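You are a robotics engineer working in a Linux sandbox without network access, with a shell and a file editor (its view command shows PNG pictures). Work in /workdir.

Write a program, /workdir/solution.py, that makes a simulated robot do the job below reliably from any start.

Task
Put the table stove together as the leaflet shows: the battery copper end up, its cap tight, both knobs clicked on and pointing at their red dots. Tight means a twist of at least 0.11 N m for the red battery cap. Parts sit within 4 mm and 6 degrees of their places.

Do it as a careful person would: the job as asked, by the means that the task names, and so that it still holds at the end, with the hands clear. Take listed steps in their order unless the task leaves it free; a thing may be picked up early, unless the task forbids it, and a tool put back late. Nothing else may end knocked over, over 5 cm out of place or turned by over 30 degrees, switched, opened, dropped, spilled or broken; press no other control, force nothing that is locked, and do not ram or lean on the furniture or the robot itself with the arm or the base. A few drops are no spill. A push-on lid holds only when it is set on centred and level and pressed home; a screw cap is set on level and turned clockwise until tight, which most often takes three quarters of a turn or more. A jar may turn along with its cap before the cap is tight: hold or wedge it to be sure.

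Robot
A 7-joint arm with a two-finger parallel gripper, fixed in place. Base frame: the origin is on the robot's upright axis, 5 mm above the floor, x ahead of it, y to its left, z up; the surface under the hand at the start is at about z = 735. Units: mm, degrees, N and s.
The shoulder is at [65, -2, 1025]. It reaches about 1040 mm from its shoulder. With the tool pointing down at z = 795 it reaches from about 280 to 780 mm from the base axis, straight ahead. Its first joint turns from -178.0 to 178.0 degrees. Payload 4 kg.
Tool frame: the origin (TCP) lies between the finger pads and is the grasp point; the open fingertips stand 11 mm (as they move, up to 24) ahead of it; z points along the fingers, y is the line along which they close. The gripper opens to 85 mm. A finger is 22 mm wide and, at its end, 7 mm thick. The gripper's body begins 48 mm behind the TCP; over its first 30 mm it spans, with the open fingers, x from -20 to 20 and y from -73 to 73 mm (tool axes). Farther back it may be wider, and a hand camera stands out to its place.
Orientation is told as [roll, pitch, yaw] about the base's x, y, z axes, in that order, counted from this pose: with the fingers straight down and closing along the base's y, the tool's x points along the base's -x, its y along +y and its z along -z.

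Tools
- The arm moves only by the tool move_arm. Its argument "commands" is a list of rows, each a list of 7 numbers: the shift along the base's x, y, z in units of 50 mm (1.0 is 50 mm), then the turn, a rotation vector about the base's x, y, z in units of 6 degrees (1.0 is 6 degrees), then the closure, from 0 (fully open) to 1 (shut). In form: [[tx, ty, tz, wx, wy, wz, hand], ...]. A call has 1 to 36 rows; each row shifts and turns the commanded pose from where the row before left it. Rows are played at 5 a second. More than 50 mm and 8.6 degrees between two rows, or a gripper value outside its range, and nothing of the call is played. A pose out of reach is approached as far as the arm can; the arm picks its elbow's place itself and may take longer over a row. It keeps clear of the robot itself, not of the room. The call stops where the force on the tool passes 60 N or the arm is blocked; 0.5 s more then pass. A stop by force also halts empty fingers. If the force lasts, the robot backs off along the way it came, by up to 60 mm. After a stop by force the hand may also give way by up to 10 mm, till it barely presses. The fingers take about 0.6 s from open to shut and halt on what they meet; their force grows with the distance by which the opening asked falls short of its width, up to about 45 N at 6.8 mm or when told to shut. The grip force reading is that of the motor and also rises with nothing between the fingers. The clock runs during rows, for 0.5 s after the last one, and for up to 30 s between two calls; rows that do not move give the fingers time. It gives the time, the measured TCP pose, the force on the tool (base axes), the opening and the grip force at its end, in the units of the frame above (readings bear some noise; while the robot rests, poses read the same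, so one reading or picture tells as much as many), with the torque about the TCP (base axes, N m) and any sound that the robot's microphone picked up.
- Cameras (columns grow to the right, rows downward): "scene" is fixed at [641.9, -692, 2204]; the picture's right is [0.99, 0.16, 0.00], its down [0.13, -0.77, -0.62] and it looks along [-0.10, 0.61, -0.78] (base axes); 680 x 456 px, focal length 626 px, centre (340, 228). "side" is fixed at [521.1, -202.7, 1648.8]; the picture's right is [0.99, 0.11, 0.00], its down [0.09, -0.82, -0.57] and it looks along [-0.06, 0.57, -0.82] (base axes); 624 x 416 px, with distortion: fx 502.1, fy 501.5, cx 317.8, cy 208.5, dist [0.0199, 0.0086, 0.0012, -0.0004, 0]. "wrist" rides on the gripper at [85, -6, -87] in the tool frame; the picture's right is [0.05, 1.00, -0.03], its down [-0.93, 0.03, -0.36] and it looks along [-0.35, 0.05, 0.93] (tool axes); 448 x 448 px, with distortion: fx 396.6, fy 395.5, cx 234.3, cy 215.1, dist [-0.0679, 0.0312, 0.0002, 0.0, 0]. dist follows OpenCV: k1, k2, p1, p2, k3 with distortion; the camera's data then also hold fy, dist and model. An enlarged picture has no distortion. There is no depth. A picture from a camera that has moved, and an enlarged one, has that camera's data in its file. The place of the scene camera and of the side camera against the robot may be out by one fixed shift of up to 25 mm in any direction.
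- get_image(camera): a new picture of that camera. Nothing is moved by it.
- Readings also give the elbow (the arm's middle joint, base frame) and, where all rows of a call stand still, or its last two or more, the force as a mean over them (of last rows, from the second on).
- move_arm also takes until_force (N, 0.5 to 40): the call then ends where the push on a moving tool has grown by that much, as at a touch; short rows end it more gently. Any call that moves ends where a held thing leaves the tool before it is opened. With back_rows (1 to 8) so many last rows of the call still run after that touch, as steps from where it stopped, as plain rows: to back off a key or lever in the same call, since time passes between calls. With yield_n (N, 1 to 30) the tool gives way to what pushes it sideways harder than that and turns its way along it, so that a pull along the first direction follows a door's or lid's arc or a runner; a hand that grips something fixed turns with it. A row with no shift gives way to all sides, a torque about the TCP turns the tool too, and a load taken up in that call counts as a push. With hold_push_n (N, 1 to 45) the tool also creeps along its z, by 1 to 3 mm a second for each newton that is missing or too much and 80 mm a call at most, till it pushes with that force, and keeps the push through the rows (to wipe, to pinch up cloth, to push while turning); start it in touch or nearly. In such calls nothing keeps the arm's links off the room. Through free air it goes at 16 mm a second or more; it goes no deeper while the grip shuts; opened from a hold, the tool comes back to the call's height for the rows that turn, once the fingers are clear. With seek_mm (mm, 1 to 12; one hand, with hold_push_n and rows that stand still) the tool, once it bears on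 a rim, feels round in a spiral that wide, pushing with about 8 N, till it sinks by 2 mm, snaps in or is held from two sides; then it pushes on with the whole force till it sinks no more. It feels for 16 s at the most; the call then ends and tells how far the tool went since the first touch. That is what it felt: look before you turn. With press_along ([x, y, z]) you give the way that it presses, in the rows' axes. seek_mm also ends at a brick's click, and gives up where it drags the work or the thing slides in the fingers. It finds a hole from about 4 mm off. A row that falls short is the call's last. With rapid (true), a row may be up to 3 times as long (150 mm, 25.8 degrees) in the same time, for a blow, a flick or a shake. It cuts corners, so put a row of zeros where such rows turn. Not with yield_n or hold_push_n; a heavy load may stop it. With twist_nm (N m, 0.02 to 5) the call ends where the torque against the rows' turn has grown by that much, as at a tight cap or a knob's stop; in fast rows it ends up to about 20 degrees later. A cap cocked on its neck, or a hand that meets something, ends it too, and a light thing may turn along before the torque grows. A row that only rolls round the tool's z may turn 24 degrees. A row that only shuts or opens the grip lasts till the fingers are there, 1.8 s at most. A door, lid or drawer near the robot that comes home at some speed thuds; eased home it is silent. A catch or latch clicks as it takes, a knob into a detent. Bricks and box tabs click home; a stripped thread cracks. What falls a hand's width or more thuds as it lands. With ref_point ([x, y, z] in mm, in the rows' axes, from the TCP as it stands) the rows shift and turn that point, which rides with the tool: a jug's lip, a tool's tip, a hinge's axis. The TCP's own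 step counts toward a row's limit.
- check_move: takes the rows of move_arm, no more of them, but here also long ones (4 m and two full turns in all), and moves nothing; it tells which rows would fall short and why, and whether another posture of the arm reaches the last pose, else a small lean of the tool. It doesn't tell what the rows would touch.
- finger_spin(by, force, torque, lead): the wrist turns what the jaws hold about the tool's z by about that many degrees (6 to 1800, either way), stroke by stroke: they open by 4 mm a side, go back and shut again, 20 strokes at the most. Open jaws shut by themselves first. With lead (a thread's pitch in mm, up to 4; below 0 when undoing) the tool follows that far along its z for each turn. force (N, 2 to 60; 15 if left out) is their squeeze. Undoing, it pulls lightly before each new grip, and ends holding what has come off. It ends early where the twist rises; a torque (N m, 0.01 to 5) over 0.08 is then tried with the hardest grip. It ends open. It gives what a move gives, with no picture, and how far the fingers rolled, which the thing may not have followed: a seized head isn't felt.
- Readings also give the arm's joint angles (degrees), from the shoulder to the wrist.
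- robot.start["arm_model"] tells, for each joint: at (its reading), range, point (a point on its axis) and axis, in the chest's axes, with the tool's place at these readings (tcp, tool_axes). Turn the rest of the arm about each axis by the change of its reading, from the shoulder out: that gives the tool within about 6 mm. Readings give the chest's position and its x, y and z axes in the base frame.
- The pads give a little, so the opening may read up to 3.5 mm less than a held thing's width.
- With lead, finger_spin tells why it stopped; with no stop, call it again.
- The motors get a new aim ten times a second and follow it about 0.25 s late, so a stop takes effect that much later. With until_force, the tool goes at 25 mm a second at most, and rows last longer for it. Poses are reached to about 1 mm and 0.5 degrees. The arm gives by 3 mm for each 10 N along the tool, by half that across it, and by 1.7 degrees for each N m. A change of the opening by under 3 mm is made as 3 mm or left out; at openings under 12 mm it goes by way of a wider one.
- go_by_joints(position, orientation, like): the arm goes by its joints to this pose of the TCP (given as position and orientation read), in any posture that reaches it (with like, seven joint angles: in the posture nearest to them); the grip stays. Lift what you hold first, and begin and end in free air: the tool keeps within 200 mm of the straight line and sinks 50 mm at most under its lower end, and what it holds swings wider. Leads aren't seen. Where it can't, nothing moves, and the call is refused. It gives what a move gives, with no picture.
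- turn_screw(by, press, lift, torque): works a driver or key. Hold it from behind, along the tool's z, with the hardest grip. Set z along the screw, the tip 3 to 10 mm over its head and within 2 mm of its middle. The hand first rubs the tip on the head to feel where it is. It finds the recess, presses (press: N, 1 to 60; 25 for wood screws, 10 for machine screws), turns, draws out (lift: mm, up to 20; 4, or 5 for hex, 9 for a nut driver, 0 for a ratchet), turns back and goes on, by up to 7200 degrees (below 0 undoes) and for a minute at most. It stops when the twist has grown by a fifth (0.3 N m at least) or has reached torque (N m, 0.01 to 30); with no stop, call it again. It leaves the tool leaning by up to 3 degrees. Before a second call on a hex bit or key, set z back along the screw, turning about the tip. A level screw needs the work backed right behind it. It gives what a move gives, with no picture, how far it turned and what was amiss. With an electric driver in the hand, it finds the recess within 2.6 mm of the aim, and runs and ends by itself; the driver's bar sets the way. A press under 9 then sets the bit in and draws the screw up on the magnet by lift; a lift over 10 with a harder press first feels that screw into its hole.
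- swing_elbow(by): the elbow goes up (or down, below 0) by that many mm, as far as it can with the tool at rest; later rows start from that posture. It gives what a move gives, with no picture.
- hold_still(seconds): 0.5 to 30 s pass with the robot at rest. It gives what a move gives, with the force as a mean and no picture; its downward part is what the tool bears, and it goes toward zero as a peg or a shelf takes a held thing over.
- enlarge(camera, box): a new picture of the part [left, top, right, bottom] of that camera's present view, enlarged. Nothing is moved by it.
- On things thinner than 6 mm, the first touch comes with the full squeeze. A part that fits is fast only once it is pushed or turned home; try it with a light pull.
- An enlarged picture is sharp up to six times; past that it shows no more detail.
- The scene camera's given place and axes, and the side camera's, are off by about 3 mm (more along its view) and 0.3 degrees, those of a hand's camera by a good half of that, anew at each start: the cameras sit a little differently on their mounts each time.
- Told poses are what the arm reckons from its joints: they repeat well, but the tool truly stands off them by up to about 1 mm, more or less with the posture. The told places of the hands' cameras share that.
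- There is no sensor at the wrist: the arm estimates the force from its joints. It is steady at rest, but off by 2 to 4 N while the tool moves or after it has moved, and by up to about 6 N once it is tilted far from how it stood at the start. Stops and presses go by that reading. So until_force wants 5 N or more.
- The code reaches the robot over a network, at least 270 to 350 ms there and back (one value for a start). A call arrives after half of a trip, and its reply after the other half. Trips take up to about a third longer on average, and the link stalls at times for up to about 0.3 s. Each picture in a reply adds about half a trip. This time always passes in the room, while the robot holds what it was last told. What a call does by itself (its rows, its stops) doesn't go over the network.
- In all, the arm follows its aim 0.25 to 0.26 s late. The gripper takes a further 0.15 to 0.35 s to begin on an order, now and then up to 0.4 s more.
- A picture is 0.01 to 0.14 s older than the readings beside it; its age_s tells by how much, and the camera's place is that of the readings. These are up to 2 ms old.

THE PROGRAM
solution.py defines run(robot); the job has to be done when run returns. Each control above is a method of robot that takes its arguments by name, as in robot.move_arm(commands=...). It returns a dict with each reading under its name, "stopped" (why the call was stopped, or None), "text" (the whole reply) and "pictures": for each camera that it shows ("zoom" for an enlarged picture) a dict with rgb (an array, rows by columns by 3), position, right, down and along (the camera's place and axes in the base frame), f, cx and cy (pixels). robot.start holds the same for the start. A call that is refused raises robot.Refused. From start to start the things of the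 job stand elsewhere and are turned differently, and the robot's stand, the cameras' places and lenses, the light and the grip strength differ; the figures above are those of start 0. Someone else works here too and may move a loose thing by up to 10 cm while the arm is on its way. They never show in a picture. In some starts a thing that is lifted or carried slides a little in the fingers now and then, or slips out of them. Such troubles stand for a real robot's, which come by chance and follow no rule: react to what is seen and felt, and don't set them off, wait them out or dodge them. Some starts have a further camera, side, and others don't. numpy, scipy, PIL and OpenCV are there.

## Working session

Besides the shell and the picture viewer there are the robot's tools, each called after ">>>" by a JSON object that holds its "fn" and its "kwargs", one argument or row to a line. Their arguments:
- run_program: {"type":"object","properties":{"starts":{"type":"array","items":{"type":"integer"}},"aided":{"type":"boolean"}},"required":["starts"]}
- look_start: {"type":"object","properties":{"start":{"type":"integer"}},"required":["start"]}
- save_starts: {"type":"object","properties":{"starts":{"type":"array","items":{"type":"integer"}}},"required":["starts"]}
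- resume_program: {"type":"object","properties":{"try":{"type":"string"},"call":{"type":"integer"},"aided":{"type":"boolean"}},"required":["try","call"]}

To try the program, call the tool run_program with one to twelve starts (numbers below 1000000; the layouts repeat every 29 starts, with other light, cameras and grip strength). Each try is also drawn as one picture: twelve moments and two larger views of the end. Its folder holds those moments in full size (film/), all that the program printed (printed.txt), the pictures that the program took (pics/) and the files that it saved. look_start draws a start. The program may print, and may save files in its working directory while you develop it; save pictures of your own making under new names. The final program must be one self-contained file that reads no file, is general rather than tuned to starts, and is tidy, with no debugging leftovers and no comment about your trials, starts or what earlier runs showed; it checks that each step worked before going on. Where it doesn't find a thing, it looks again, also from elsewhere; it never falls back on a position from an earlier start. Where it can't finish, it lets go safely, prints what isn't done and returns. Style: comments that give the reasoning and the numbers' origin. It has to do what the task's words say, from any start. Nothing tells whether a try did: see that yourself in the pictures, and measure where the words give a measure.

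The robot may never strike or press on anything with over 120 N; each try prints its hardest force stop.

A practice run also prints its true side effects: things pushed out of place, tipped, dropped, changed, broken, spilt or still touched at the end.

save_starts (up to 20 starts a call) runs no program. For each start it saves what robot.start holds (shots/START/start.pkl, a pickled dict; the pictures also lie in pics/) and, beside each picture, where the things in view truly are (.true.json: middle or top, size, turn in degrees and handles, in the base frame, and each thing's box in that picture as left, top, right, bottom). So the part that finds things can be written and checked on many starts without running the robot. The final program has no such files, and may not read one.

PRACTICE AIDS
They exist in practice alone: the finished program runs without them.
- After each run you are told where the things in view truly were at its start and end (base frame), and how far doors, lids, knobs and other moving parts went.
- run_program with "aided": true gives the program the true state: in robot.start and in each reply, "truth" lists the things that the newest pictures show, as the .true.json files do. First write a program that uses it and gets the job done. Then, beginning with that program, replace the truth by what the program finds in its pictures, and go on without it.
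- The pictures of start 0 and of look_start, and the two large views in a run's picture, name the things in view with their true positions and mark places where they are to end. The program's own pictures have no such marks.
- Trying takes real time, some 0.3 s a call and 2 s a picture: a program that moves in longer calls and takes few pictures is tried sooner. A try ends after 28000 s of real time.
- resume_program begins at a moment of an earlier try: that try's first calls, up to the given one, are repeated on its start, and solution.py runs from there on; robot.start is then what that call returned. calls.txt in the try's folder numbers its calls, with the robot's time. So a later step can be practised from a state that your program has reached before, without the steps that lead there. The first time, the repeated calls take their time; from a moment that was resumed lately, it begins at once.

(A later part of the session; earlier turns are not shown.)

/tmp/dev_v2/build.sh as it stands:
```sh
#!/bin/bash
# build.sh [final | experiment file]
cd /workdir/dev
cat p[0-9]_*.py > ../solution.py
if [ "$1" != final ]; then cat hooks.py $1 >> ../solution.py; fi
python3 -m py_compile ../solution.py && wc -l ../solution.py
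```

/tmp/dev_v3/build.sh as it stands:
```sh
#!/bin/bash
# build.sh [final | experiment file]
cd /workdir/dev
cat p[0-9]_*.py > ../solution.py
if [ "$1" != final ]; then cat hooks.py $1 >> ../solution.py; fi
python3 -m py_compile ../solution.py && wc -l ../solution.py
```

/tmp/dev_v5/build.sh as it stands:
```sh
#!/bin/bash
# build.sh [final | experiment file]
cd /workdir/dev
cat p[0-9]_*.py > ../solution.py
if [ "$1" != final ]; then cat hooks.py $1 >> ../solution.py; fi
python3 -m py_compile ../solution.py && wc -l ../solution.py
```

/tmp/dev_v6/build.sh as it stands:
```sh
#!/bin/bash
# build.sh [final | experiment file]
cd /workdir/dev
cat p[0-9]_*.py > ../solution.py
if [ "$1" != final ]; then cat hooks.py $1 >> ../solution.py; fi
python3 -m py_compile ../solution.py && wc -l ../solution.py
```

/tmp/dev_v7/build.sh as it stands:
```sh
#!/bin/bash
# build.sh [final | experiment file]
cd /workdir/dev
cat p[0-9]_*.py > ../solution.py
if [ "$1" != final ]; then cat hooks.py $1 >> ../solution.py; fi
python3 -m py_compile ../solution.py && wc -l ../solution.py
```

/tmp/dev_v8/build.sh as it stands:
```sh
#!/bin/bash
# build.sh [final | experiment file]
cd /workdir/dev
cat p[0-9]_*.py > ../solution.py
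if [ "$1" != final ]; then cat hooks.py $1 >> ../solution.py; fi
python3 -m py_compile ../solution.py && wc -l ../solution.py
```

```bash
cd /workdir/dev && cat p5_arm.py; cat p3_kit.py
```

```text
# ---------------------------------------------------------------- the arm

DOWN = np.diag([-1.0, 1, -1, 1])    # the tool's axes at orientation [0, 0, 0]
ROW_MM, ROW_DEGREES = 45.0, 8.0     # just inside what move_arm allows for a row
TOUCH = 7.0                         # N; the force reading wanders by up to 4 N in motion
MAST = 126.0                        # from the shoulder, the heading of the robot's own camera mast

Posture = collections.namedtuple("Posture", "wrist swivel bend roll")


class Trouble(Exception):
    """Something went wrong that a fresh look and another attempt may mend."""


class Arm:
    """Moves the tool by poses, and takes pictures with the wrist camera."""

    def __init__(self, robot):
        self.robot = robot
        self.read(robot.start)
        self.aim = self.pose    # what the next row starts from; a tool in contact stands off it
        self.opening = FULL_GAP
        self.heard = ""
        model, wrist = robot.start["arm_model"], robot.start["pictures"]["wrist"]
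        joints = np.array([*model["point"], model["tcp"]])
        self.shoulder = robot.start["chest position"] + joints[0] * [1, 1, 0]
        self.upper_arm, self.forearm, self.hand_length = norm(np.diff(joints[1::2], axis=0), axis=1)
        self.span = self.upper_arm + self.forearm - 6   # keeps the elbow bent by 15 degrees
        self.mount = inverse(self.pose) @ camera_pose(wrist)
        self.f, self.centre = wrist["f"], np.array([wrist["cx"], wrist["cy"]])
        self.frame = len(wrist["rgb"])
        self.camera_error = np.zeros(3)     # told place less true place, in the tool's axes

    def read(self, reply):
        self.pose = shift(reply["position"])
        self.pose[:3, :3] = Rotation.from_euler("xyz", reply["orientation"], degrees=True).as_matrix()
        self.pose = self.pose @ DOWN
        self.gap, self.joints = reply["finger_gap"], reply["joint angles"]

    def call(self, control, **arguments):
        try:
            reply = getattr(self.robot, control)(**arguments)
        except self.robot.Refused as refusal:
            raise Trouble(f"{control} was refused ({refusal})") from None
        if "position" in reply:
            self.read(reply)
        self.heard += f" {reply.get('heard', '')}"
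        return reply

    def posture(self, pose):
        """With the elbow up: the wrist as seen from the shoulder, and the angles of its three joints."""
        wrist = origin(pose) - self.hand_length * axis_of(pose) - self.shoulder
        length = min(norm(wrist), self.span)
        ahead = unit(wrist)
        cosine = min((self.forearm ** 2 + length ** 2 - self.upper_arm ** 2) / (2 * self.forearm * length), 1)
        forearm = cosine * ahead - np.sqrt(max(1 - cosine ** 2, 0)) * unit(Z - ahead[2] * ahead)
        aside = unit(np.cross(Z, wrist))
        swivel = heading([np.cross(aside, forearm), aside] @ axis_of(pose))
        x, y, z = forearm @ pose[:3, :3]
        return Posture(wrist, swivel, heading((z, np.hypot(x, y))), heading((x, y)))

    def strain(self, pose):
        """0 for an easy pose, 1 or 2 near a limit of the arm, infinite beyond it."""
        wrist, swivel, bend, roll = self.posture(pose)
        # Bend and roll end at 117 and 175 degrees; a straight wrist is singular; the pedestal takes up 230 mm.
        margins = np.array([(self.span - norm(wrist)) / 12, (norm(wrist[:2]) - 230) / 60,
                            (111 - bend) / 18, (bend - 12) / 15, (168 - abs(roll)) / 20])
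        if margins.min() < 0:
            return np.inf
        # Swivelled past a right angle the wrist may flip over; near the mast the elbow has to give way.
        return float(ramp(margins, 1, 0) ** 2 @ [1, 1, 2, 1, 1] + 2 * ramp(abs(swivel), 60, 110) ** 2
                     + 2 * ramp(heading(wrist), MAST - 50, MAST - 15) ** 2)

    def drawn_in(self, pose):
        """The pose, drawn in as far as the arm's length demands, and lowered where the mast's head overhangs."""
        wrist = self.posture(pose).wrist
        height = min(wrist[2], 330 + 25 * max(MAST - 50 - heading(wrist), 0))   # the head begins at 450
        excess = norm(wrist[:2]) - np.sqrt(self.span ** 2 - height ** 2)
        return shift((height - wrist[2]) * Z - max(excess, 0) * unit(wrist * [1, 1, 0])) @ pose

    def way(self, start, goal, step=ROW_MM):
        """Poses a row apart on the straight way. The hand rolls round the side that the last joint allows."""
        offset = origin(goal) - origin(start)
        lean = turn_vector(swing(axis_of(start), axis_of(goal)))

        def poses(roll):
            count = int(max(norm(offset) / step, np.hypot(norm(lean), roll) / ROW_DEGREES)) + 1
            return [shift(s * offset) @ turn(s * lean, origin(start)) @ start @ turn(s * roll * Z)
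                    for s in np.linspace(0, 1, count + 1)]

        short = turn_vector(inverse(turn(lean) @ start) @ goal)[2]
        last_joint = np.unwrap([self.posture(pose).roll for pose in poses(short)], period=360)
        return poses(short + 360 * round(last_joint[-1] / 360))[1:]

    def move(self, *goals, step=ROW_MM, pause=1, **options):
        """Through the goals in straight legs, then some still rows to settle. Ends at any stop."""
        path = [self.aim]
        for goal in goals:
            path += self.way(path[-1], goal, step)
        path += path[-1:] * pause
        rows = [[*(origin(b) - origin(a)) / 50, *turn_vector(b @ inverse(a)) / 6, 1 - self.opening / FULL_GAP]
                for a, b in itertools.pairwise(path)]
        for first in range(0, len(rows), 36):
            reply = self.call("move_arm", commands=np.array(rows[first:first + 36]).tolist(), **options)
            self.aim = self.pose if reply["stopped"] else path[:first + 37][-1]
            if reply["stopped"]:
                break
        return reply

    def go(self, *goals, **options):
        """A move through free air, which nothing should stop."""
        # A held push leaves the robot's own aim deeper than it tells, so the next move ends short.
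        for legs in (goals, goals[-1:]):
            if stopped := self.move(*legs, **options)["stopped"]:
                raise Trouble(f"the arm {stopped}")
            self.aim = self.pose
            if norm(origin(self.pose) - origin(goals[-1])) < 8:
                return
        raise Trouble("the arm can't reach its goal")

    def set_opening(self, opening):
        self.opening = float(np.clip(opening, 0, FULL_GAP))
        return self.move()

    def picture(self, corner, side):
        box = [int(v) for v in (*corner, *np.add(corner, side))]
        return self.call("enlarge", camera="wrist", box=box)["pictures"]["zoom"]

    def view(self, picture):
        fingers = Thing(finger_shape(round(self.gap)), self.pose)
        centre = np.array([picture["cx"], picture["cy"]]) - 0.5     # told from the corner of the first pixel
        pose = shift(-self.pose[:3, :3] @ self.camera_error) @ camera_pose(picture)
        return View(picture["rgb"], pose, picture["f"], centre, [fingers])

    def calibrate(self):
        """The camera sits up to some 6 mm off its told place. Where it sees the pads tells by how much."""
        self.set_opening(45)
        pads = Thing(pad_shape(self.gap), self.pose)
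        view = self.look(pads.outline, 6)
        view.hand = []
        starts = [pads.moved(shift(self.pose[:3, :3] @ offset)) for offset in itertools.product((-3, 3), repeat=3)]
        seen = max((fit(view, start, 4, 0.2) for start in starts), key=lambda found: found.quality)
        if seen.quality > 0.5:
            self.camera_error += (seen.middle - pads.middle) @ self.pose[:3, :3]

    def look(self, points, margin):
        """The view from here, enlarged so that it just holds the points with a margin in mm."""
        local = apply(inverse(self.pose @ self.mount), points)
        pixels = local[:, :2] / local[:, 2:] * self.f + self.centre
        low, high = np.clip([pixels.min(0), pixels.max(0)], 0, self.frame)
        side = int(np.clip((high - low).max() + 2 * margin * self.f / local[:, 2].mean(), self.frame / 6, self.frame))
        return self.view(self.picture(np.clip((low + high - side) // 2, 0, self.frame - side), side))

    def panorama(self, zoom):
        """The whole view from here, that many times as sharp: joined from enlarged tiles."""
        side = self.frame // zoom + 8
        corners = itertools.product(np.linspace(0, self.frame - side, zoom).round(), repeat=2)
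        return self.view(joined([self.picture(corner, side) for corner in corners]))

    def aimed(self, point, distance, attitude):
        """The tool pose with that attitude whose camera looks at the point from that far."""
        camera = attitude @ self.mount
        return shift(point - distance * axis_of(camera) - origin(camera)) @ attitude


# ---------------------------------------------------------------- the stove and its parts
# Dimensions are measured from close pictures of a middle-sized stove. A real
# one is a few percent larger or smaller, all of its parts by the same factor.

BURNER_X, BURNER_Y = 74.1, 28.5     # stove frame: origin amid the top, y away from the knobs
SPINDLE_X, SPINDLE_Y = 44.5, -81.6  # each red dot lies straight along +y from its spindle
WELL_X, WELL_Y = 118.7, -74.0
BODY_HEIGHT = 59.0
MAT_HEIGHT = 9.7                    # the draining boards on which most parts lie


def catalogue(scale):
    """Every shape of the job at the given size, by name."""
    def lathe(colour, *outline, smooth=()):
        return Lathe(colour, outline, smooth, scale)

    def box(colour, low, high, yaw=0):
        return Box(colour, low, high, yaw, scale)

    def peg(colour, r, low, high, chamfer):
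        return lathe(colour, (0, low), (r, low), (r, high - chamfer), (r - chamfer, high), (0, high))

    def rod(colour, r, low, high):
        return lathe(colour, (0, low), (r, low), (r, high), (0, high))

    shapes = [
        Shape("body", [box(GREY, (-153, -113, -BODY_HEIGHT), (153, 113, 0)),
                       box(BRASS, (153, 45, -55), (165, 70, -30))], 360),
        Shape("boss", [peg(GREY, 19, 0, 9.5, 1.9), peg(BRASS, 7.6, 9.5, 20.9, 1.9)]),
        Shape("spindle", [peg(BRASS, 2.85, 0, 11, 0.95)]),
        Shape("well", [lathe(DARK, (8.5, 0), (10.3, 0), (10.3, 11.5), (8.5, 11.5), smooth=[0])]),
        Shape("drip bowl", [lathe(GREY, (20.1, 0), (44.8, 0), (49.05, 14.2), (46.5, 14.2),
                                  (40.9, 2.8), (20.1, 2.8))]),
        # The leaflet's view from above has the prongs on the stove's diagonals.
        Shape("pot stand", [lathe(DARK, (51.3, 0), (58.9, 0), (58.9, 8), (51.3, 8))]
              + [box(DARK, (inner, -2.4, low), (58.8, 2.4, high), yaw) for yaw in (45, 135, 225, 315)
                 for inner, low, high in ((52.2, 8, 55.3), (19.3, 46.5, 55.3))], 90),
        # The white pointer lies along +y. The bar's rounded edges show a little inside its true size.
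        Shape("knob", [lathe(DARK, (3.4, 0), (16.25, 0), (16.25, 9.95), (14.27, 12.25), (0, 12.25), (0, 11), (3.4, 11),
                             smooth=[6]),
                       box(DARK, (-5.5, -14.3, 12.25), (5.5, 14.3, 23.4)),
                       box(GREY, (-1.58, 1.77, 24.39), (1.58, 13.5, 24.4))], 360),
        Shape("battery", [rod(DARK, 6.66, 0, 32.3), rod(BRASS, 6.66, 32.3, 46.4), rod(GREY, 2.5, 46.4, 48)]),
        Shape("battery cap", [lathe(RED, (11, 0), (14.58, 0), (14.58, 16.9), (14.24, 16.9), (14.24, 18.95),
                                    (12.35, 20.9), (0, 20.9), (0, 17.5), (11, 17.5), smooth=[3, 8])]),
    ]
    for size, r in (("large", 26.65), ("small", 20.95)):
        step, bore, brim = r - 7.1, r - 6.45, r + 0.75
        shapes += [
            Shape(f"{size} burner head", [lathe(GREY, (8.2, 0), (r, 0), (r, 13), (r - 0.6, 13.6), (step, 13.6),
                                                (step, 17.2), (step - 1.2, 18.4), (8.2, 18.4))]),
            Shape(f"{size} flame ring", [lathe(BRASS, (bore, 0), (r, 0), (r, 10.8), (r - 0.6, 11.4), (bore, 11.4))]),
            Shape(f"{size} burner lid", [lathe(DARK, (0, 0), (step - 1.9, 0), (step, 1.9), (step, 6.1), (brim, 6.1),
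                                               (brim, 12.65), (r - 0.3, 13.7), (0, 13.7), smooth=[6])]),
        ]
    return {shape.name: shape for shape in shapes}


@dataclass
class Hold:
    """A way to grip a part."""

    tool: np.ndarray    # the tool's axes at the middle of the contact, in the part's frame
    width: float
    bite: float         # how far the fingertips may reach past that middle
    period: int = 15    # the hold recurs this often round the part
    cost: float = 0.0
    shoulder: float = 0.0   # the height up to which the part is too wide to go between the fingers


def holds(shape, scale):
    def across(z, bite, cost=0.0):
        return Hold(shift(z * scale * Z) @ DOWN, 2 * shape.radius, bite, cost=cost)

    # The bowl is too wide for the jaws and is taken by its wall, which slants by 22.5 degrees.
    wall = shift(scale * np.array([0, 46.3, 10.5])) @ turn(-22.5 * X) @ DOWN
    floor = shift(scale * np.array([0, 33, 1.4])) @ DOWN
    prong = turn(45 * Z) @ shift(scale * np.array([49, 0, 47])) @ DOWN
    bar = shift(18 * scale * Z) @ turn(90 * Z) @ DOWN
    return {
        "bowl": [Hold(wall, 3.5, 5), Hold(wall @ turn(180 * Z), 3.5, 5), Hold(floor, 26 * scale, 4, cost=9)],
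        # With the stand's middle on the camera's side, all of it shows while it is held.
        "stand": [Hold(prong, 5, 12, 90), Hold(prong @ turn(180 * Z), 5, 12, 90, cost=1.5)],
        "head": [across(7, 4.5)],
        "ring": [across(6, 3.5)],
        "lid": [across(9.5, 4), Hold(shift(Z) @ DOWN, 2 * shape.radius - 15.7 * scale, 2.5, cost=9)],
        "knob": [Hold(bar, 11.1 * scale, 4, 180, shoulder=9.5 * scale), across(6, 3.5, cost=1.5)],
        "battery": [across(41, 5)],
        "cap": [across(12, 5), across(15.5, 3.5, cost=1.5)],
    }[shape.name.split()[-1]]


@dataclass(frozen=True)
class Seat:
    """A place on the stove for one shape."""

    name: str
    x: float
    y: float
    z: float = 0.0
    mate: "Seat" = None     # what the part is centred on
    entry: float = 0.0      # how far above its place the part first meets that mate
    proud: float = 0.0      # how far above its place the hand can set it down without force


def burner(size, x):
    boss = Seat("boss", x, BURNER_Y)
    bowl = Seat("drip bowl", x, BURNER_Y, 0, boss, 9.5)
    head = Seat(f"{size} burner head", x, BURNER_Y, 9.5, boss, 11.4)
    ring = Seat(f"{size} flame ring", x, BURNER_Y, 23.1, head, 4.8)
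    lid = Seat(f"{size} burner lid", x, BURNER_Y, 28.4, ring, 6.1)
    return [boss, bowl, head, ring, lid, Seat("pot stand", x, BURNER_Y, 0, bowl, 14.2)]


BURNERS = burner("large", -BURNER_X), burner("small", BURNER_X)
WELL = Seat("well", WELL_X, WELL_Y)
KNOBS = [Seat("knob", x, SPINDLE_Y, 1, Seat("spindle", x, SPINDLE_Y), 10, 2) for x in (-SPINDLE_X, SPINDLE_X)]
BATTERY = Seat("battery", WELL_X, WELL_Y, -29, WELL, 40.5, 7)   # the fingers end at the rim; it slides home
CAP = Seat("battery cap", WELL_X, WELL_Y, 2.1, WELL, 17, 7)     # the thread draws it home
BARE_STOVE = [Seat("body", 0, 0), WELL, *(stack[0] for stack in BURNERS), *(knob.mate for knob in KNOBS)]
# The leaflet's order: bowls, heads, rings, lids and stands in pairs, then knobs, battery and cap.
STEPS = [*itertools.chain(*zip(BURNERS[0][1:], BURNERS[1][1:])), *KNOBS, BATTERY, CAP]


# ---------------------------------------------------------------- the hand

FULL_GAP = 85.0


def fingertip(gap):
    """How far the tips stand ahead of the TCP: 11 mm open, 24 shut, on the arc of a 57.5 mm link."""
    return np.sqrt(57.5 ** 2 - (gap / 2 - 5.5) ** 2) - 33.2


@functools.cache
def hand_shape(gap):
    """The hand as boxes in the tool frame, the two pads and their backs first."""
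    tip, half = fingertip(gap), gap / 2
    boxes = [((-wide, side * inner, tip - back), (wide, side * outer, tip - front))
             for wide, inner, outer, back, front in (
                 (11, half, half + 7, 38, 0), (9, half + 7, half + 13, 38, 5),
                 (14, half, half + 27, 55, 35), (20, 0, 56 + gap / 5, 115, 55))
             for side in (-1, 1)]
    boxes += [((-42, -45, -330), (42, 45, -85)),    # palm and wrist
              ((-60, -18, -118), (-36, 18, -72)),   # cable box
              ((55, -22, -125), (100, 22, -70)),    # camera
              ((36, -46, -170), (74, 46, -125))]    # the wrist's own camera housing
    return Shape("hand", [Box(DARK, *corners) for corners in boxes], 360)


@functools.cache
def hand_corners(gap):
    return np.vstack([box.corners() for box in hand_shape(gap).solids])


def hand_room(pose, gap, thing):
    """The distance between the hand and the thing, up to 25 mm."""
    hand = Thing(hand_shape(round(gap)), pose)
    return min(hand.distance(thing.outline[::2]).min(), thing.distance(apply(pose, hand_corners(round(gap)))).min())


def pad_shape(gap):
    """The two pads as they look, each a rubber skin on a metal plate."""
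    tip, half = fingertip(gap), gap / 2
    layers = [Box(DARK, (-10.5, side * (half + inner), tip - 38.2), (11.1, side * (half + outer), tip - short))
              for side in (-1, 1) for inner, outer, short in ((-0.2, 1.4, 2.5), (1.4, 6.5, 4.3))]
    return Shape("pads", layers, 360)


def footprint_shape(gap):
    """What lies right ahead of the two fingertips."""
    tip, half = fingertip(gap), gap / 2
    return Shape("footprint", [Box(DARK, (-7, side * half, tip), (7, side * (half + 7), tip + 10))
                               for side in (-1, 1)], 360)


@functools.cache
def finger_shape(gap):
    """What of the hand its own camera can see."""
    return Shape("fingers", hand_shape(gap).solids[:8], 360)
```

```bash
cd /workdir && ls; ls runs 2>/dev/null | tail -15; cat dev/e9.py; cat dev/hooks.py; cat dev/at.sh dev/show.sh dev/tr.sh dev/off.py
```

```text
__pycache__
dev
pics
runs
shots
solution.py
start0
036_start309
036_start310
037_start20
037_start29
037_start31
037_start310
038_start316
038_start317
038_start318
038_start319
038_start320
038_start321
038_start338
038_start339
039_start339
def experiment(robot):
    s=robot.start
    print({k:v for k,v in s.items() if k not in ('pictures','truth','arm_model','text','chest axes','chest position','elbow')})
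    def shot(n):
        r=robot.get_image(camera='wrist')
        print(n,[(x['name'],x['centre'],x['tilt']) for x in r['truth'] if 'battery' in x['name']])
        z=robot.enlarge(camera='wrist',box=[120,190,360,430])
        cv2.imwrite(f's{n}.png',z['pictures']['zoom']['rgb'][...,::-1])
    shot(0)
    for n,row in enumerate(([0,0,0,0,0,0,.52],[0,0,.9,0,0,0,.52]),1):
        r=robot.move_arm(commands=[row]); print(r['position'],r['force'],r['finger_gap'],r.get('heard'),r['stopped']); shot(n)




# ======================= DEV HOOKS
import pickle, sys, time, traceback
np.set_printoptions(precision=1, suppress=True, linewidth=200)
_LOG = dict(views=[], fits=[], calls=[]); _S = dict(n=0, truth=[], depth=0, t=0)
_NAME = {'iron pot stand': 'pot stand', 'stove knob': 'knob', 'red battery cap': 'battery cap'}
_call = Arm.call
def _hcall(self, control, **a):
    _S['n'] += 1
    p0 = self.pose
    r = _call(self, control, **a)
    _LOG['calls'].append((_S['n'], control, a, p0, self.pose, self.gap))
    if r.get('truth'): _S['truth'] = r['truth']
    if control != 'enlarge':
        _S['t'] = r.get('time_s', 0)
        extra = {k: v for k, v in r.items() if k not in _KEYS and 'allow' not in k and 'stopped' not in k and k != 'mean force'}
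        opts = {k: v for k, v in a.items() if k != 'commands'}
        print(f"   #{_S['n']} {r.get('time_s')} {control[:6]} n{len(a.get('commands', []))} {opts or ''} p{r.get('position')} o{r.get('orientation')} F{r.get('force')} T{r.get('torque')} g{r.get('finger_gap')}/{r.get('gripper_force')} j{np.round(self.joints).astype(int)[[2, 5, 6]]} {r['stopped'] or ''} {extra or ''}")
    return r
_KEYS = ['stopped', 'text', 'time_s', 'position', 'orientation', 'force', 'torque', 'finger_gap', 'gripper_force', 'joint angles', 'elbow', 'chest position', 'chest axes', 'pictures', 'arm_model', 'truth']
Arm.call = _hcall
_view = Arm.view
def _hview(self, picture):
    v = _view(self, picture); v.no = len(_LOG['views'])
    _LOG['views'].append(dict(png=cv2.imencode('.png', v.rgb)[1], pose=v.pose, f=v.f, centre=v.centre, tool=self.pose, gap=self.gap, call=_S['n'], truth=_S['truth']))
    if globals().get('CAPTRUTH'): print('  cap', [(x['centre'], x['yaw']) for x in _S['truth'] if x['name'] in ('red battery cap', 'table stove')])
    return v
Arm.view = _hview
def _say(tag, view, prior, t):
    tr = [x for x in _S['truth'] if _NAME.get(x['name'], x['name']) == t.shape.name]
    e = ''
    if tr:
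        x = min(tr, key=lambda x: norm(t.middle - x['centre'])); e = f"err{t.middle - x['centre']} truetilt {x['tilt']}"
    d = '' if prior is None else f"d{t.middle - prior.middle} {turn_vector(t.pose @ inverse(prior.pose))}"
    print(f"  v{view.no} {tag} {t.shape.name} q{t.quality:.2f} s{t.seen:.2f} c{t.coloured:.1f} at{t.middle} tilt {tilt_of(t.pose):.1f} {d} {e}")
    _LOG['fits'].append(dict(view=view.no, tag=tag, name=t.shape.name, pose=t.pose, prior=None if prior is None else prior.pose, q=t.quality, h=t.shape.height))
_fit = fit
def fit(view, thing, *a, **k):
    t = _fit(view, thing, *a, **k)
    f = sys._getframe(1)
    while f.f_code.co_name.startswith('<') or f.f_code.co_name == 'refind': f = f.f_back
    if not _S['depth'] and f.f_code.co_name not in ('find_stove', 'calibrate') and not (a[1:2] == ((3, 6, 1),) and t.quality < .42): _say(f.f_code.co_name, view, thing, t)
    return t
_search = search
def search(view, *a, **k):
    _S['depth'] += 1
    try: found = _search(view, *a, **k)
    finally: _S['depth'] -= 1
    if view.size[0] < 500:
        for t in found[:2]: _say('search', view, None, t)
    return found
def _wrap(cls, name, after=None):
    if not hasattr(cls, name): return
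    f = getattr(cls, name)
    def g(self, *a, **k):
        t0 = time.process_time()
        print(f"> {name}", *[getattr(x, 'name', '') for x in a[:1]], f"#{_S['n']}")
        r = f(self, *a, **k)
        if after: after(self, r, time.process_time() - t0, *a)
        return r
    setattr(cls, name, g)
_wrap(Table, 'find_stove', lambda s, r, t, *a: print('  stove', origin(s.stove), round(heading(s.stove[:, 0]), 1), f'{t:.1f}s'))
_wrap(Table, 'measure_stove', lambda s, r, t, *a: print('  stove', origin(s.stove), round(heading(s.stove[:, 0]), 1), 'scale %.4f level %.1f' % (s.scale, s.level), [x for x in _S['truth'] if x['name'] == 'table stove']))
_wrap(Table, 'list_parts', lambda s, r, t, *a: print(f'  {len(s.loose)} parts {t:.1f}s', [(x.shape.name, x.middle.round().tolist(), round(float(x.quality), 2), round(tilt_of(x.pose))) for x in s.loose]))
_wrap(Fitter, 'plan', lambda s, r, t, part, *a: print(f'  plan {t:.1f}s', r and ('cost %.2f' % r[0].cost, 'width %.1f' % r[0].width, 'lean pick %.0f drop %.0f' % (180 - tilt_of(part.pose @ r[0].tool), 180 - tilt_of(r[1] @ r[0].tool)), origin(r[0].tool))))
for _n in ('do', 'set_aside', 'screw_tight'): _wrap(Fitter, _n)
_wrap(Arm, 'calibrate', lambda s, r, t: print('  calib', s.camera_error))
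_wrap(Table, 'find_leaflet', lambda s, r, t: (_LOG.update(leaflet=s.leaflet and (s.leaflet.pose, s.leaflet.shape.solids[0].low, s.leaflet.shape.solids[0].high)), print('  leaflet', s.leaflet and (s.leaflet.middle, s.leaflet.shape.solids[0].high - s.leaflet.shape.solids[0].low))))
_run = run
def run(robot):
    try:
        globals().get('experiment', _run)(robot)
    except Exception:
        print(traceback.format_exc())
    _LOG['truth'] = _S['truth']; _LOG['truth0'] = robot.start.get('truth')
    pickle.dump(_LOG, open('log.pkl', 'wb'))
    print(' ' * 2700 + '\n', f"END calls {_S['n']} t {_S['t']} cpu {time.process_time():.0f} mem {__import__('resource').getrusage(0).ru_maxrss//1024}")
#!/bin/bash
# at.sh run from to [width]
./show.sh $1 . ${4:-170} | awk -v a=$2 -v b=$3 '/^   #/{n=substr($1,2)+0} n>=a && n<=b'
#!/bin/bash
# show.sh run-glob [grep pattern]
sed -e "s/stopped in row \([0-9]*\): the force on the tool changed.*/STOP\1/" -e "s/{'mean force': \[[^]]*\]}//" -e "s/{'until_force': 7.0}/UF/" -e 's/move_a //' -e 's/, / /g' /workdir/runs/$1/printed.txt | grep -E "${2:-.}" | cut -c1-${3:-170}
#!/bin/bash
# tr.sh run-number [max lines]: troubles per start
for d in /workdir/runs/$1_*; do echo "== $(basename $d) $(tail -1 $d/printed.txt | tr -s ' ')"; awk '/^   #/{n=$1} /^[A-Za-z]/{print n, $0}' $d/printed.txt | cut -c1-140 | head -${2:-8}; done
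from s1 import *
import re
def setup(run):
    L,F=offline(run); t=F.table
    m=re.findall(r'stove \[([^\]]*)\] (\S+) scale ([\d.]+) level ([\d.]+)',open(f'/workdir/runs/{run}/printed.txt').read())[0]
    t.scale=float(m[2]); t.kit=catalogue(t.scale); t.level=float(m[3]); t.stove=shift(list(map(float,m[0].split())))@turn(Z*float(m[1]))
    if L.get('leaflet'): p,lo,hi=L['leaflet']; t.leaflet=Thing(Shape('leaflet',[Box(GREY,lo,hi)],360),p)
    return L,F,t
```

```bash
cd /workdir/runs/038_start339 && ls; cat printed.txt; sed -n 335,365p calls.txt | cut -c1-260; ls pics | tail -80 | tr '\n' ' '; ls film
```

```text
calls.txt
film
film.png
pics
printed.txt
solution.py
drip bowl: the arm stopped in row 1: the held thing left the tool; the commanded pose is now the measured one
battery cap: the battery cap doesn't sit in its place
battery cap: the battery cap wasn't found
battery cap: the hand can't get at the battery cap
battery cap: the battery cap wasn't found
battery cap: the hand can't get at the battery cap
battery cap: the hand can't get at the battery cap
battery cap: the hand can't get at the battery cap
battery cap: the hand can't get at the battery cap
battery cap: the hand can't get at the battery cap
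battery cap: the hand can't get at the battery cap
Not done: battery cap
335 619.1 s move_arm
336 619.5 s enlarge
337 620.1 s enlarge
338 624.7 s move_arm
339 625.1 s enlarge
340 628.2 s move_arm
341 630.1 s move_arm
342 631.8 s move_arm
343 636.2 s move_arm
344 636.5 s enlarge
345 639.1 s move_arm
346 639.5 s enlarge
347 641.1 s move_arm
348 644.4 s move_arm
349 645.7 s move_arm
350 647.1 s move_arm
351 647.5 s enlarge
352 652.9 s move_arm
353 655.0 s swing_elbow
354 655.4 s enlarge
355 657.3 s move_arm
356 659.2 s move_arm
357 659.6 s enlarge
358 662.9 s move_arm
359 665.0 s swing_elbow
360 666.1 s move_arm
361 666.5 s enlarge
362 669.1 s move_arm
363 670.3 s move_arm
364 670.6 s enlarge
365 677.2 s move_arm
623_zoom.json 623_zoom.png 625_zoom.json 625_zoom.png 626_zoom.json 626_zoom.png 627_zoom.json 627_zoom.png 628_zoom.json 628_zoom.png 629_zoom.json 629_zoom.png 630_zoom.json 630_zoom.png 631_zoom.json 631_zoom.png 632_zoom.json 632_zoom.png 633_zoom.json 633_zoom.png 635_zoom.json 635_zoom.png 636_zoom.json 636_zoom.png 637_zoom.json 637_zoom.png 638_zoom.json 638_zoom.png 639_zoom.json 639_zoom.png 640_zoom.json 640_zoom.png 641_zoom.json 641_zoom.png 642_zoom.json 642_zoom.png 643_zoom.json 643_zoom.png 645_zoom.json 645_zoom.png 646_zoom.json 646_zoom.png 647_zoom.json 647_zoom.png 648_zoom.json 648_zoom.png 649_zoom.json 649_zoom.png 650_zoom.json 650_zoom.png 651_zoom.json 651_zoom.png 652_zoom.json 652_zoom.png 653_zoom.json 653_zoom.png 655_zoom.json 655_zoom.png 657_zoom.json 657_zoom.png 659_zoom.json 659_zoom.png 662_zoom.json 662_zoom.png 666_zoom.json 666_zoom.png 667_zoom.json 667_zoom.png 669_zoom.json 669_zoom.png 672_zoom.json 672_zoom.png 673_zoom.json 673_zoom.png 676_zoom.json 676_zoom.png 679_zoom.json 679_zoom.png 680_zoom.json 680_zoom.png 00_0s.png
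01_30s.png
02_92s.png
03_128s.png
04_185s.png
05_234s.png
06_325s.png
07_405s.png
08_566s.png
09_698s.png
10_928s.png
11_1016s.png
```

```bash
cd /workdir/dev && cat > e10.py <<'EOF'
def experiment(robot):
    s=robot.start
    print({k:v for k,v in s.items() if k not in ('pictures','truth','arm_model','text','chest axes','chest position','elbow')})
    def shot(n):
        r=robot.get_image(camera='wrist')
        print(n,[(x['name'],x['centre'],x['tilt']) for x in r['truth'] if 'battery' in x['name']])
        cv2.imwrite(f'w{n}.png',r['pictures']['wrist']['rgb'][...,::-1])
        r=robot.get_image(camera='scene')
        print(n,[(x['name'],x['centre'],x['tilt']) for x in r['truth'] if 'battery' in x['name']])
    shot(0)
EOF
./build.sh e10.py; cd ../runs/038_start339/pics; python3 -c "
import cv2,numpy as np
ims=[cv2.resize(cv2.imread(f'{n}_zoom.png'),(400,400)) for n in (339,344,346,351,354,357)]
cv2.imwrite('/tmp/ov.png',np.vstack([np.hstack(ims[:3]),np.hstack(ims[3:])]))"
```

```text
1810 ../solution.py[ WARN:0@0.008] global loadsave.cpp:275 findDecoder imread_('339_zoom.png'): can't open/read file: check file path/integrity
Traceback (most recent call last):
  File "<string>", line 3, in <module>
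    ims=[cv2.resize(cv2.imread(f'{n}_zoom.png'),(400,400)) for n in (339,344,346,351,354,357)]
         ~~~~~~~~~~^^^^^^^^^^^^^^^^^^^^^^^^^^^^^^^^^^^^^^^
cv2.error: OpenCV(4.12.0) /io/opencv/modules/imgproc/src/resize.cpp:4208: error: (-215:Assertion failed) !ssize.empty() in function 'resize'
```

>>> {"fn": "resume_program", "kwargs": {
  "try": "038_start339",
  "call": 349,
  "aided": true
}}

```text
start 339: the program ran to its end; ended at 647 s after 2 calls; force stops 0; side effects: none; picture: runs/040_start339/film.png
truly, at the start (base frame, mm): table stove middle [351.0, 463.0, 783.0], turned -38.0 degrees; drip bowl middle [-35.0, 671.0, 759.0], turned 162.0 degrees; large burner head middle [261.0, 817.0, 752.0], turned -50.0 degrees; large flame ring middle [110.0, 577.0, 758.0], turned 98.0 degrees; large burner lid middle [224.0, 624.0, 759.0], turned 98.0 degrees; iron pot stand middle [117.0, 762.0, 780.0], turned -126.0 degrees; drip bowl middle [679.0, 216.0, 759.0], turned 145.0 degrees; small burner head middle [606.0, 493.0, 761.0], turned -169.0 degrees; small flame ring middle [558.0, 282.0, 758.0], turned -14.0 degrees; small burner lid middle [598.0, 377.0, 759.0], turned 141.0 degrees; iron pot stand middle [813.0, 429.0, 777.0], turned -114.0 degrees; battery middle [604.0, 228.0, 776.0], turned 179.0 degrees; stove knob middle [98.0, 476.0, 764.0], turned -94.0 degrees; stove knob middle [479.0, 217.0, 764.0], turned 151.0 degrees; red battery cap middle [633.0, 133.0, 763.0], turned 70.0 degrees; grey draining board middle [634.0, 298.0, 748.0], turned -31.0 degrees
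truly, at the end (base frame, mm): table stove middle [351.0, 463.0, 783.0], turned -38.0 degrees; drip bowl middle [311.0, 530.0, 809.0], turned 127.0 degrees; large burner head middle [311.0, 531.0, 820.0], turned -27.0 degrees; large flame ring middle [311.0, 532.0, 830.0], turned 90.0 degrees; large burner lid middle [311.0, 532.0, 837.0], turned 90.0 degrees; iron pot stand middle [311.0, 531.0, 829.0], turned -128.0 degrees; drip bowl middle [427.0, 440.0, 809.0], turned -164.0 degrees; small burner head middle [427.0, 440.0, 820.0], turned -176.0 degrees; small flame ring middle [428.0, 440.0, 830.0], turned 8.0 degrees; small burner lid middle [428.0, 440.0, 837.0], turned 163.0 degrees; iron pot stand middle [427.0, 440.0, 829.0], turned -128.0 degrees; battery middle [399.0, 332.0, 797.0], turned -160.0 degrees; stove knob middle [266.0, 426.0, 815.0], turned -38.0 degrees; stove knob middle [336.0, 371.0, 815.0], turned -38.0 degrees; red battery cap middle [413.0, 269.0, 758.0], turned 131.0 degrees; grey draining board middle [634.0, 298.0, 748.0], turned -31.0 degrees
                                                                                                                                                                                                                                                                                                                                                                                                                                                                                                                                                                                                                                                                                                                                                                                                                                                                                                                                                                                                                                                                                                                                                                                                                                                                                                                                                    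                                                                                                                                                                                                                                                                                                                                                                                                                                                                                                                                                                                                                                                                                                                                                                                                                                                                                                                                                                                                                                                                                                                                                                                                                 
 END calls 0 t 0 cpu 0 mem 85
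```

View /tmp/ov.png

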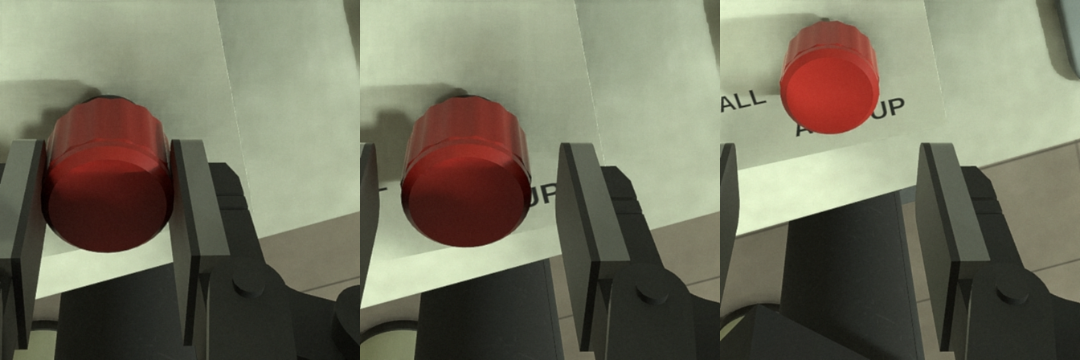

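```bash
cd /workdir/runs/040_start339; head -c 1500 printed.txt; echo; head -c 2000 ../039_start339/printed.txt; ls . film; ls ../038_start339/pics | grep -E '^3[3-6].*png' | tr '\n' ' '
```

```text
{'stopped': None, 'time_s': 645.7, 'position': [399.2, 331.8, 843.6], 'orientation': [-0.1, -0.1, -142.7], 'force': [0.6, 0.8, 1.0], 'mean force': [0.4, 0.9, 1.06], 'torque': [-0.2, -0.06, 0.28], 'finger_gap': 41.2, 'gripper_force': 0.0, 'joint angles': [33.8, 36.9, -15.9, 96.9, 12.6, 48.0, -17.9], "joints allow a turn about the tool's z of": [220.0, -240.0]}
0 [('battery', [399.0, 332.0, 797.0], 0), ('red battery cap', [468.0, 253.0, 767.0], 90)]
0 [('battery', [399.0, 332.0, 797.0], 0), ('red battery cap', [413.0, 269.0, 758.0], 90)]
                                                                                                                                                                                                                                                                                                                                                                                                                                                                                                                                                                                                                                                                                                                                                                                                                                                                                                                                                                                              
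{'stopped': "stopped in row 12: the force on the tool changed by as much as was asked; the commanded pose now lies on the row's line, as far along as the tool got", 'time_s': 644.4, 'position': [399.0, 331.7, 843.3], 'orientation': [-0.1, -0.1, -142.7], 'force': [0.4, 1.1, 1.1], 'torque': [-0.23, -0.11, 0.33], 'finger_gap': 29.3, 'gripper_force': 41.0, 'joint angles': [33.8, 36.9, -15.9, 97.0, 12.6, 48.0, -17.9], "joints allow a turn about the tool's z of": [220.0, -240.0], 'stopped in row 12': "the force on the tool changed by as much as was asked; the commanded pose now lies on the row's line, as far along as the tool got"}
0 [('battery', [399.0, 332.0, 797.0], 0), ('red battery cap', [400.0, 332.0, 823.0], 1)]
[399.2, 331.7, 843.6] [0.3, 1.2, 1.2] 41.2 None None
1 [('battery', [399.0, 332.0, 797.0], 0), ('red battery cap', [399.0, 331.0, 820.0], 0)]
[398.6, 331.0, 888.9] [1.4, -0.2, 1.9] 41.2 None None
2 [('battery', [399.0, 332.0, 797.0], 0), ('red battery cap', [399.0, 331.0, 820.0], 0)]
                                                                                                                                                                                                                                                                                                                                                                                                                                                                                                                                                                                                                                                                                                                                                                                                                                                                                                                                                                                                                                .:
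calls.txt
film
film.png
log.pkl
pics
printed.txt
solution.py
w0.png

film:
00_641s.png
01_641s.png
02_641s.png
03_647s.png
04_647s.png
05_647s.png
06_647s.png
07_647s.png
08_647s.png
09_647s.png
10_647s.png
11_647s.png
330_zoom.png 336_zoom.png 338_zoom.png 343_zoom.png 345_zoom.png 355_zoom.png 358_zoom.png 359_zoom.png 361_zoom.png 367_zoom.png 369_zoom.png 
```

```bash
cd /workdir/dev && cat > e10.py <<'EOF'
def experiment(robot):
    def tr(r): print(r['time_s'],r.get('position'),r.get('force'),r.get('finger_gap'),r.get('heard'),r['stopped'],[(x['name'],x['centre'],x['tilt']) for x in r['truth'] if 'battery' in x['name']])
    r=robot.move_arm(commands=[[0,0,0,0,0,0,.516]]); tr(r); print(r['text'], r['pictures'].keys())
    r=robot.get_image(camera='scene'); tr(r)
EOF
./build.sh e10.py
```

```text
1804 ../solution.py
```

>>> {"fn": "resume_program", "kwargs": {
  "try": "038_start339",
  "call": 348,
  "aided": true
}}

```text
start 339: the program ran to its end; ended at 646 s after 2 calls; force stops 0; side effects: none; picture: runs/041_start339/film.png
truly, at the start (base frame, mm): table stove middle [351.0, 463.0, 783.0], turned -38.0 degrees; drip bowl middle [-35.0, 671.0, 759.0], turned 162.0 degrees; large burner head middle [261.0, 817.0, 752.0], turned -50.0 degrees; large flame ring middle [110.0, 577.0, 758.0], turned 98.0 degrees; large burner lid middle [224.0, 624.0, 759.0], turned 98.0 degrees; iron pot stand middle [117.0, 762.0, 780.0], turned -126.0 degrees; drip bowl middle [679.0, 216.0, 759.0], turned 145.0 degrees; small burner head middle [606.0, 493.0, 761.0], turned -169.0 degrees; small flame ring middle [558.0, 282.0, 758.0], turned -14.0 degrees; small burner lid middle [598.0, 377.0, 759.0], turned 141.0 degrees; iron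 pot stand middle [813.0, 429.0, 777.0], turned -114.0 degrees; battery middle [604.0, 228.0, 776.0], turned 179.0 degrees; stove knob middle [98.0, 476.0, 764.0], turned -94.0 degrees; stove knob middle [479.0, 217.0, 764.0], turned 151.0 degrees; red battery cap middle [633.0, 133.0, 763.0], turned 70.0 degrees; grey draining board middle [634.0, 298.0, 748.0], turned -31.0 degrees
truly, at the end (base frame, mm): table stove middle [351.0, 463.0, 783.0], turned -38.0 degrees; drip bowl middle [311.0, 530.0, 809.0], turned 127.0 degrees; large burner head middle [311.0, 531.0, 820.0], turned -27.0 degrees; large flame ring middle [311.0, 532.0, 830.0], turned 90.0 degrees; large burner lid middle [311.0, 532.0, 837.0], turned 90.0 degrees; iron pot stand middle [311.0, 531.0, 829.0], turned -128.0 degrees; drip bowl middle [427.0, 440.0, 809.0], turned -164.0 degrees; small burner head middle [427.0, 440.0, 820.0], turned -176.0 degrees; small flame ring middle [428.0, 440.0, 830.0], turned 8.0 degrees; small burner lid middle [428.0, 440.0, 837.0], turned 163.0 degrees; iron pot stand middle [427.0, 440.0, 829.0], turned -128.0 degrees; battery middle [399.0, 332.0, 797.0], turned -160.0 degrees; stove knob middle [266.0, 426.0, 815.0], turned -38.0 degrees; stove knob middle [336.0, 371.0, 815.0], turned -38.0 degrees; red battery cap middle [414.0, 270.0, 758.0], turned 132.0 degrees; grey draining board middle [634.0, 298.0, 748.0], turned -31.0 degrees
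                                                                                                                                                                                                                                                                                                                                                                                                                                                                                                                                                                                                                                                                                                                                                                                                                                                                                                                                                                                                                                                                                                                                                                                                                                                                                                                                                                                                                                                                                                                                                                                                                                                                                                                                                                                                                                                                                                                                                                                                                                                                                                                                                                                                                                                                                                                                                                                                                                                                                                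                                                                     
 END calls 0 t 0 cpu 0 mem 83
```

```bash
cd /workdir/runs/041_start339; head -c 2500 printed.txt | tr -s ' '
```

```text
645.7 [399.2, 331.8, 843.7] [0.3, 0.6, 0.8] 41.2 None None [('battery', [399.0, 332.0, 797.0], 0), ('red battery cap', [519.0, 303.0, 770.0], 124)]
time_s: 645.7
position: [399.2, 331.8, 843.7]
orientation: [-0.1, -0.1, -142.7]
force: [0.3, 0.6, 0.8]
mean force: [0.4, 0.91, 1.06]
torque: [-0.14, -0.09, 0.28]
finger_gap: 41.2
gripper_force: 0.0
joint angles: [33.8, 36.9, -15.9, 96.9, 12.6, 48.0, -17.9]
elbow: [272.1, 135.0, 1363.0]
joints allow a turn about the tool's z of: [220.0, -240.0]
chest position: [0.0, -0.1, 1024.7]
chest axes: [[1.0, 0.0, 0.0], [0.0, 1.0, 0.0], [0.0, 0.0, 1.0]] dict_keys([])
Traceback (most recent call last):
 File "solution.py", line 1795, in run
 globals().get('experiment', _run)(robot)
 ~~~~~~~~~~~~~~~~~~~~~~~~~~~~~~~~~^^^^^^^
 File "solution.py", line 1804, in experiment
 r=robot.get_image(camera='scene'); tr(r)
 ~~^^^
 File "solution.py", line 1802, in tr
 def tr(r): print(r['time_s'],r.get('position'),r.get('force'),r.get('finger_gap'),r.get('heard'),r['stopped'],[(x['name'],x['centre'],x['tilt']) for x in r['truth'] if 'battery' in x['name']])
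 ~^^^^^^^^^^
KeyError: 'time_s'

 
```

```bash
cd /workdir/dev && cat > e10.py <<'EOF'
def experiment(robot):
    def tr(r): print(r.get('time_s'),r.get('position'),r.get('force'),r.get('finger_gap'),r.get('gripper_force'),r.get('heard'),r['stopped'],[(x['name'],x['centre'],x['tilt']) for x in r['truth'] if 'battery' in x['name']])
    r=robot.move_arm(commands=[[0,0,0,0,0,0,1-32/85]]); tr(r)
    r=robot.move_arm(commands=[[0,0,0,0,0,0,.516]]); tr(r)
    r=robot.get_image(camera='scene'); tr(r)
EOF
./build.sh e10.py
```

```text
1805 ../solution.py
```

>>> {"fn": "resume_program", "kwargs": {
  "try": "038_start339",
  "call": 348,
  "aided": true
}}

```text
start 339: the program ran to its end; ended at 648 s after 3 calls; force stops 0; side effects: none; picture: runs/042_start339/film.png
truly, at the start (base frame, mm): table stove middle [351.0, 463.0, 783.0], turned -38.0 degrees; drip bowl middle [-35.0, 671.0, 759.0], turned 162.0 degrees; large burner head middle [261.0, 817.0, 752.0], turned -50.0 degrees; large flame ring middle [110.0, 577.0, 758.0], turned 98.0 degrees; large burner lid middle [224.0, 624.0, 759.0], turned 98.0 degrees; iron pot stand middle [117.0, 762.0, 780.0], turned -126.0 degrees; drip bowl middle [679.0, 216.0, 759.0], turned 145.0 degrees; small burner head middle [606.0, 493.0, 761.0], turned -169.0 degrees; small flame ring middle [558.0, 282.0, 758.0], turned -14.0 degrees; small burner lid middle [598.0, 377.0, 759.0], turned 141.0 degrees; iron pot stand middle [813.0, 429.0, 777.0], turned -114.0 degrees; battery middle [604.0, 228.0, 776.0], turned 179.0 degrees; stove knob middle [98.0, 476.0, 764.0], turned -94.0 degrees; stove knob middle [479.0, 217.0, 764.0], turned 151.0 degrees; red battery cap middle [633.0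, 133.0, 763.0], turned 70.0 degrees; grey draining board middle [634.0, 298.0, 748.0], turned -31.0 degrees
truly, at the end (base frame, mm): table stove middle [351.0, 463.0, 783.0], turned -38.0 degrees; drip bowl middle [311.0, 530.0, 809.0], turned 127.0 degrees; large burner head middle [311.0, 531.0, 820.0], turned -27.0 degrees; large flame ring middle [311.0, 532.0, 830.0], turned 90.0 degrees; large burner lid middle [311.0, 532.0, 837.0], turned 90.0 degrees; iron pot stand middle [311.0, 531.0, 829.0], turned -128.0 degrees; drip bowl middle [427.0, 440.0, 809.0], turned -164.0 degrees; small burner head middle [427.0, 440.0, 820.0], turned -176.0 degrees; small flame ring middle [428.0, 440.0, 830.0], turned 8.0 degrees; small burner lid middle [428.0, 440.0, 837.0], turned 163.0 degrees; iron pot stand middle [427.0, 440.0, 829.0], turned -128.0 degrees; battery middle [399.0, 332.0, 797.0], turned -160.0 degrees; stove knob middle [266.0, 426.0, 815.0], turned -38.0 degrees; stove knob middle [336.0, 371.0, 815.0], turned -38.0 degrees; red battery cap middle [413.0, 269.0, 758.0], turned 131.0 degrees; grey draining board middle [634.0, 298.0, 748.0], turned -31.0 degrees
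                                                                                                                                                                                                                                                                                                                                                                                                                                                                                                                                                                                                                                                                                                                                                                                                                                                                                                                                                                                                                                                                                                                                                                                                                                                                                                                                                                                                                                                                                                                                                                                                                                                                                                                                                                                                                                                                                                                                                                                                                                                                                                                                                                                                                                                                                                                                                                                                                                                                                                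                                                                     
 END calls 0 t 0 cpu 0 mem 83
```

```bash
cd /workdir/runs/042_start339; head -c 1500 printed.txt | tr -s ' '
```

```text
646.0 [399.2, 331.8, 843.6] [0.5, 0.8, 1.0] 31.9 0.0 None None [('battery', [399.0, 332.0, 797.0], 0), ('red battery cap', [478.0, 255.0, 768.0], 94)]
647.4 [399.2, 331.8, 843.6] [0.5, 0.8, 0.9] 41.2 0.0 None None [('battery', [399.0, 332.0, 797.0], 0), ('red battery cap', [413.0, 269.0, 758.0], 90)]
None None None None None None None [('battery', [399.0, 332.0, 797.0], 0), ('red battery cap', [413.0, 269.0, 758.0], 90)]
 
```

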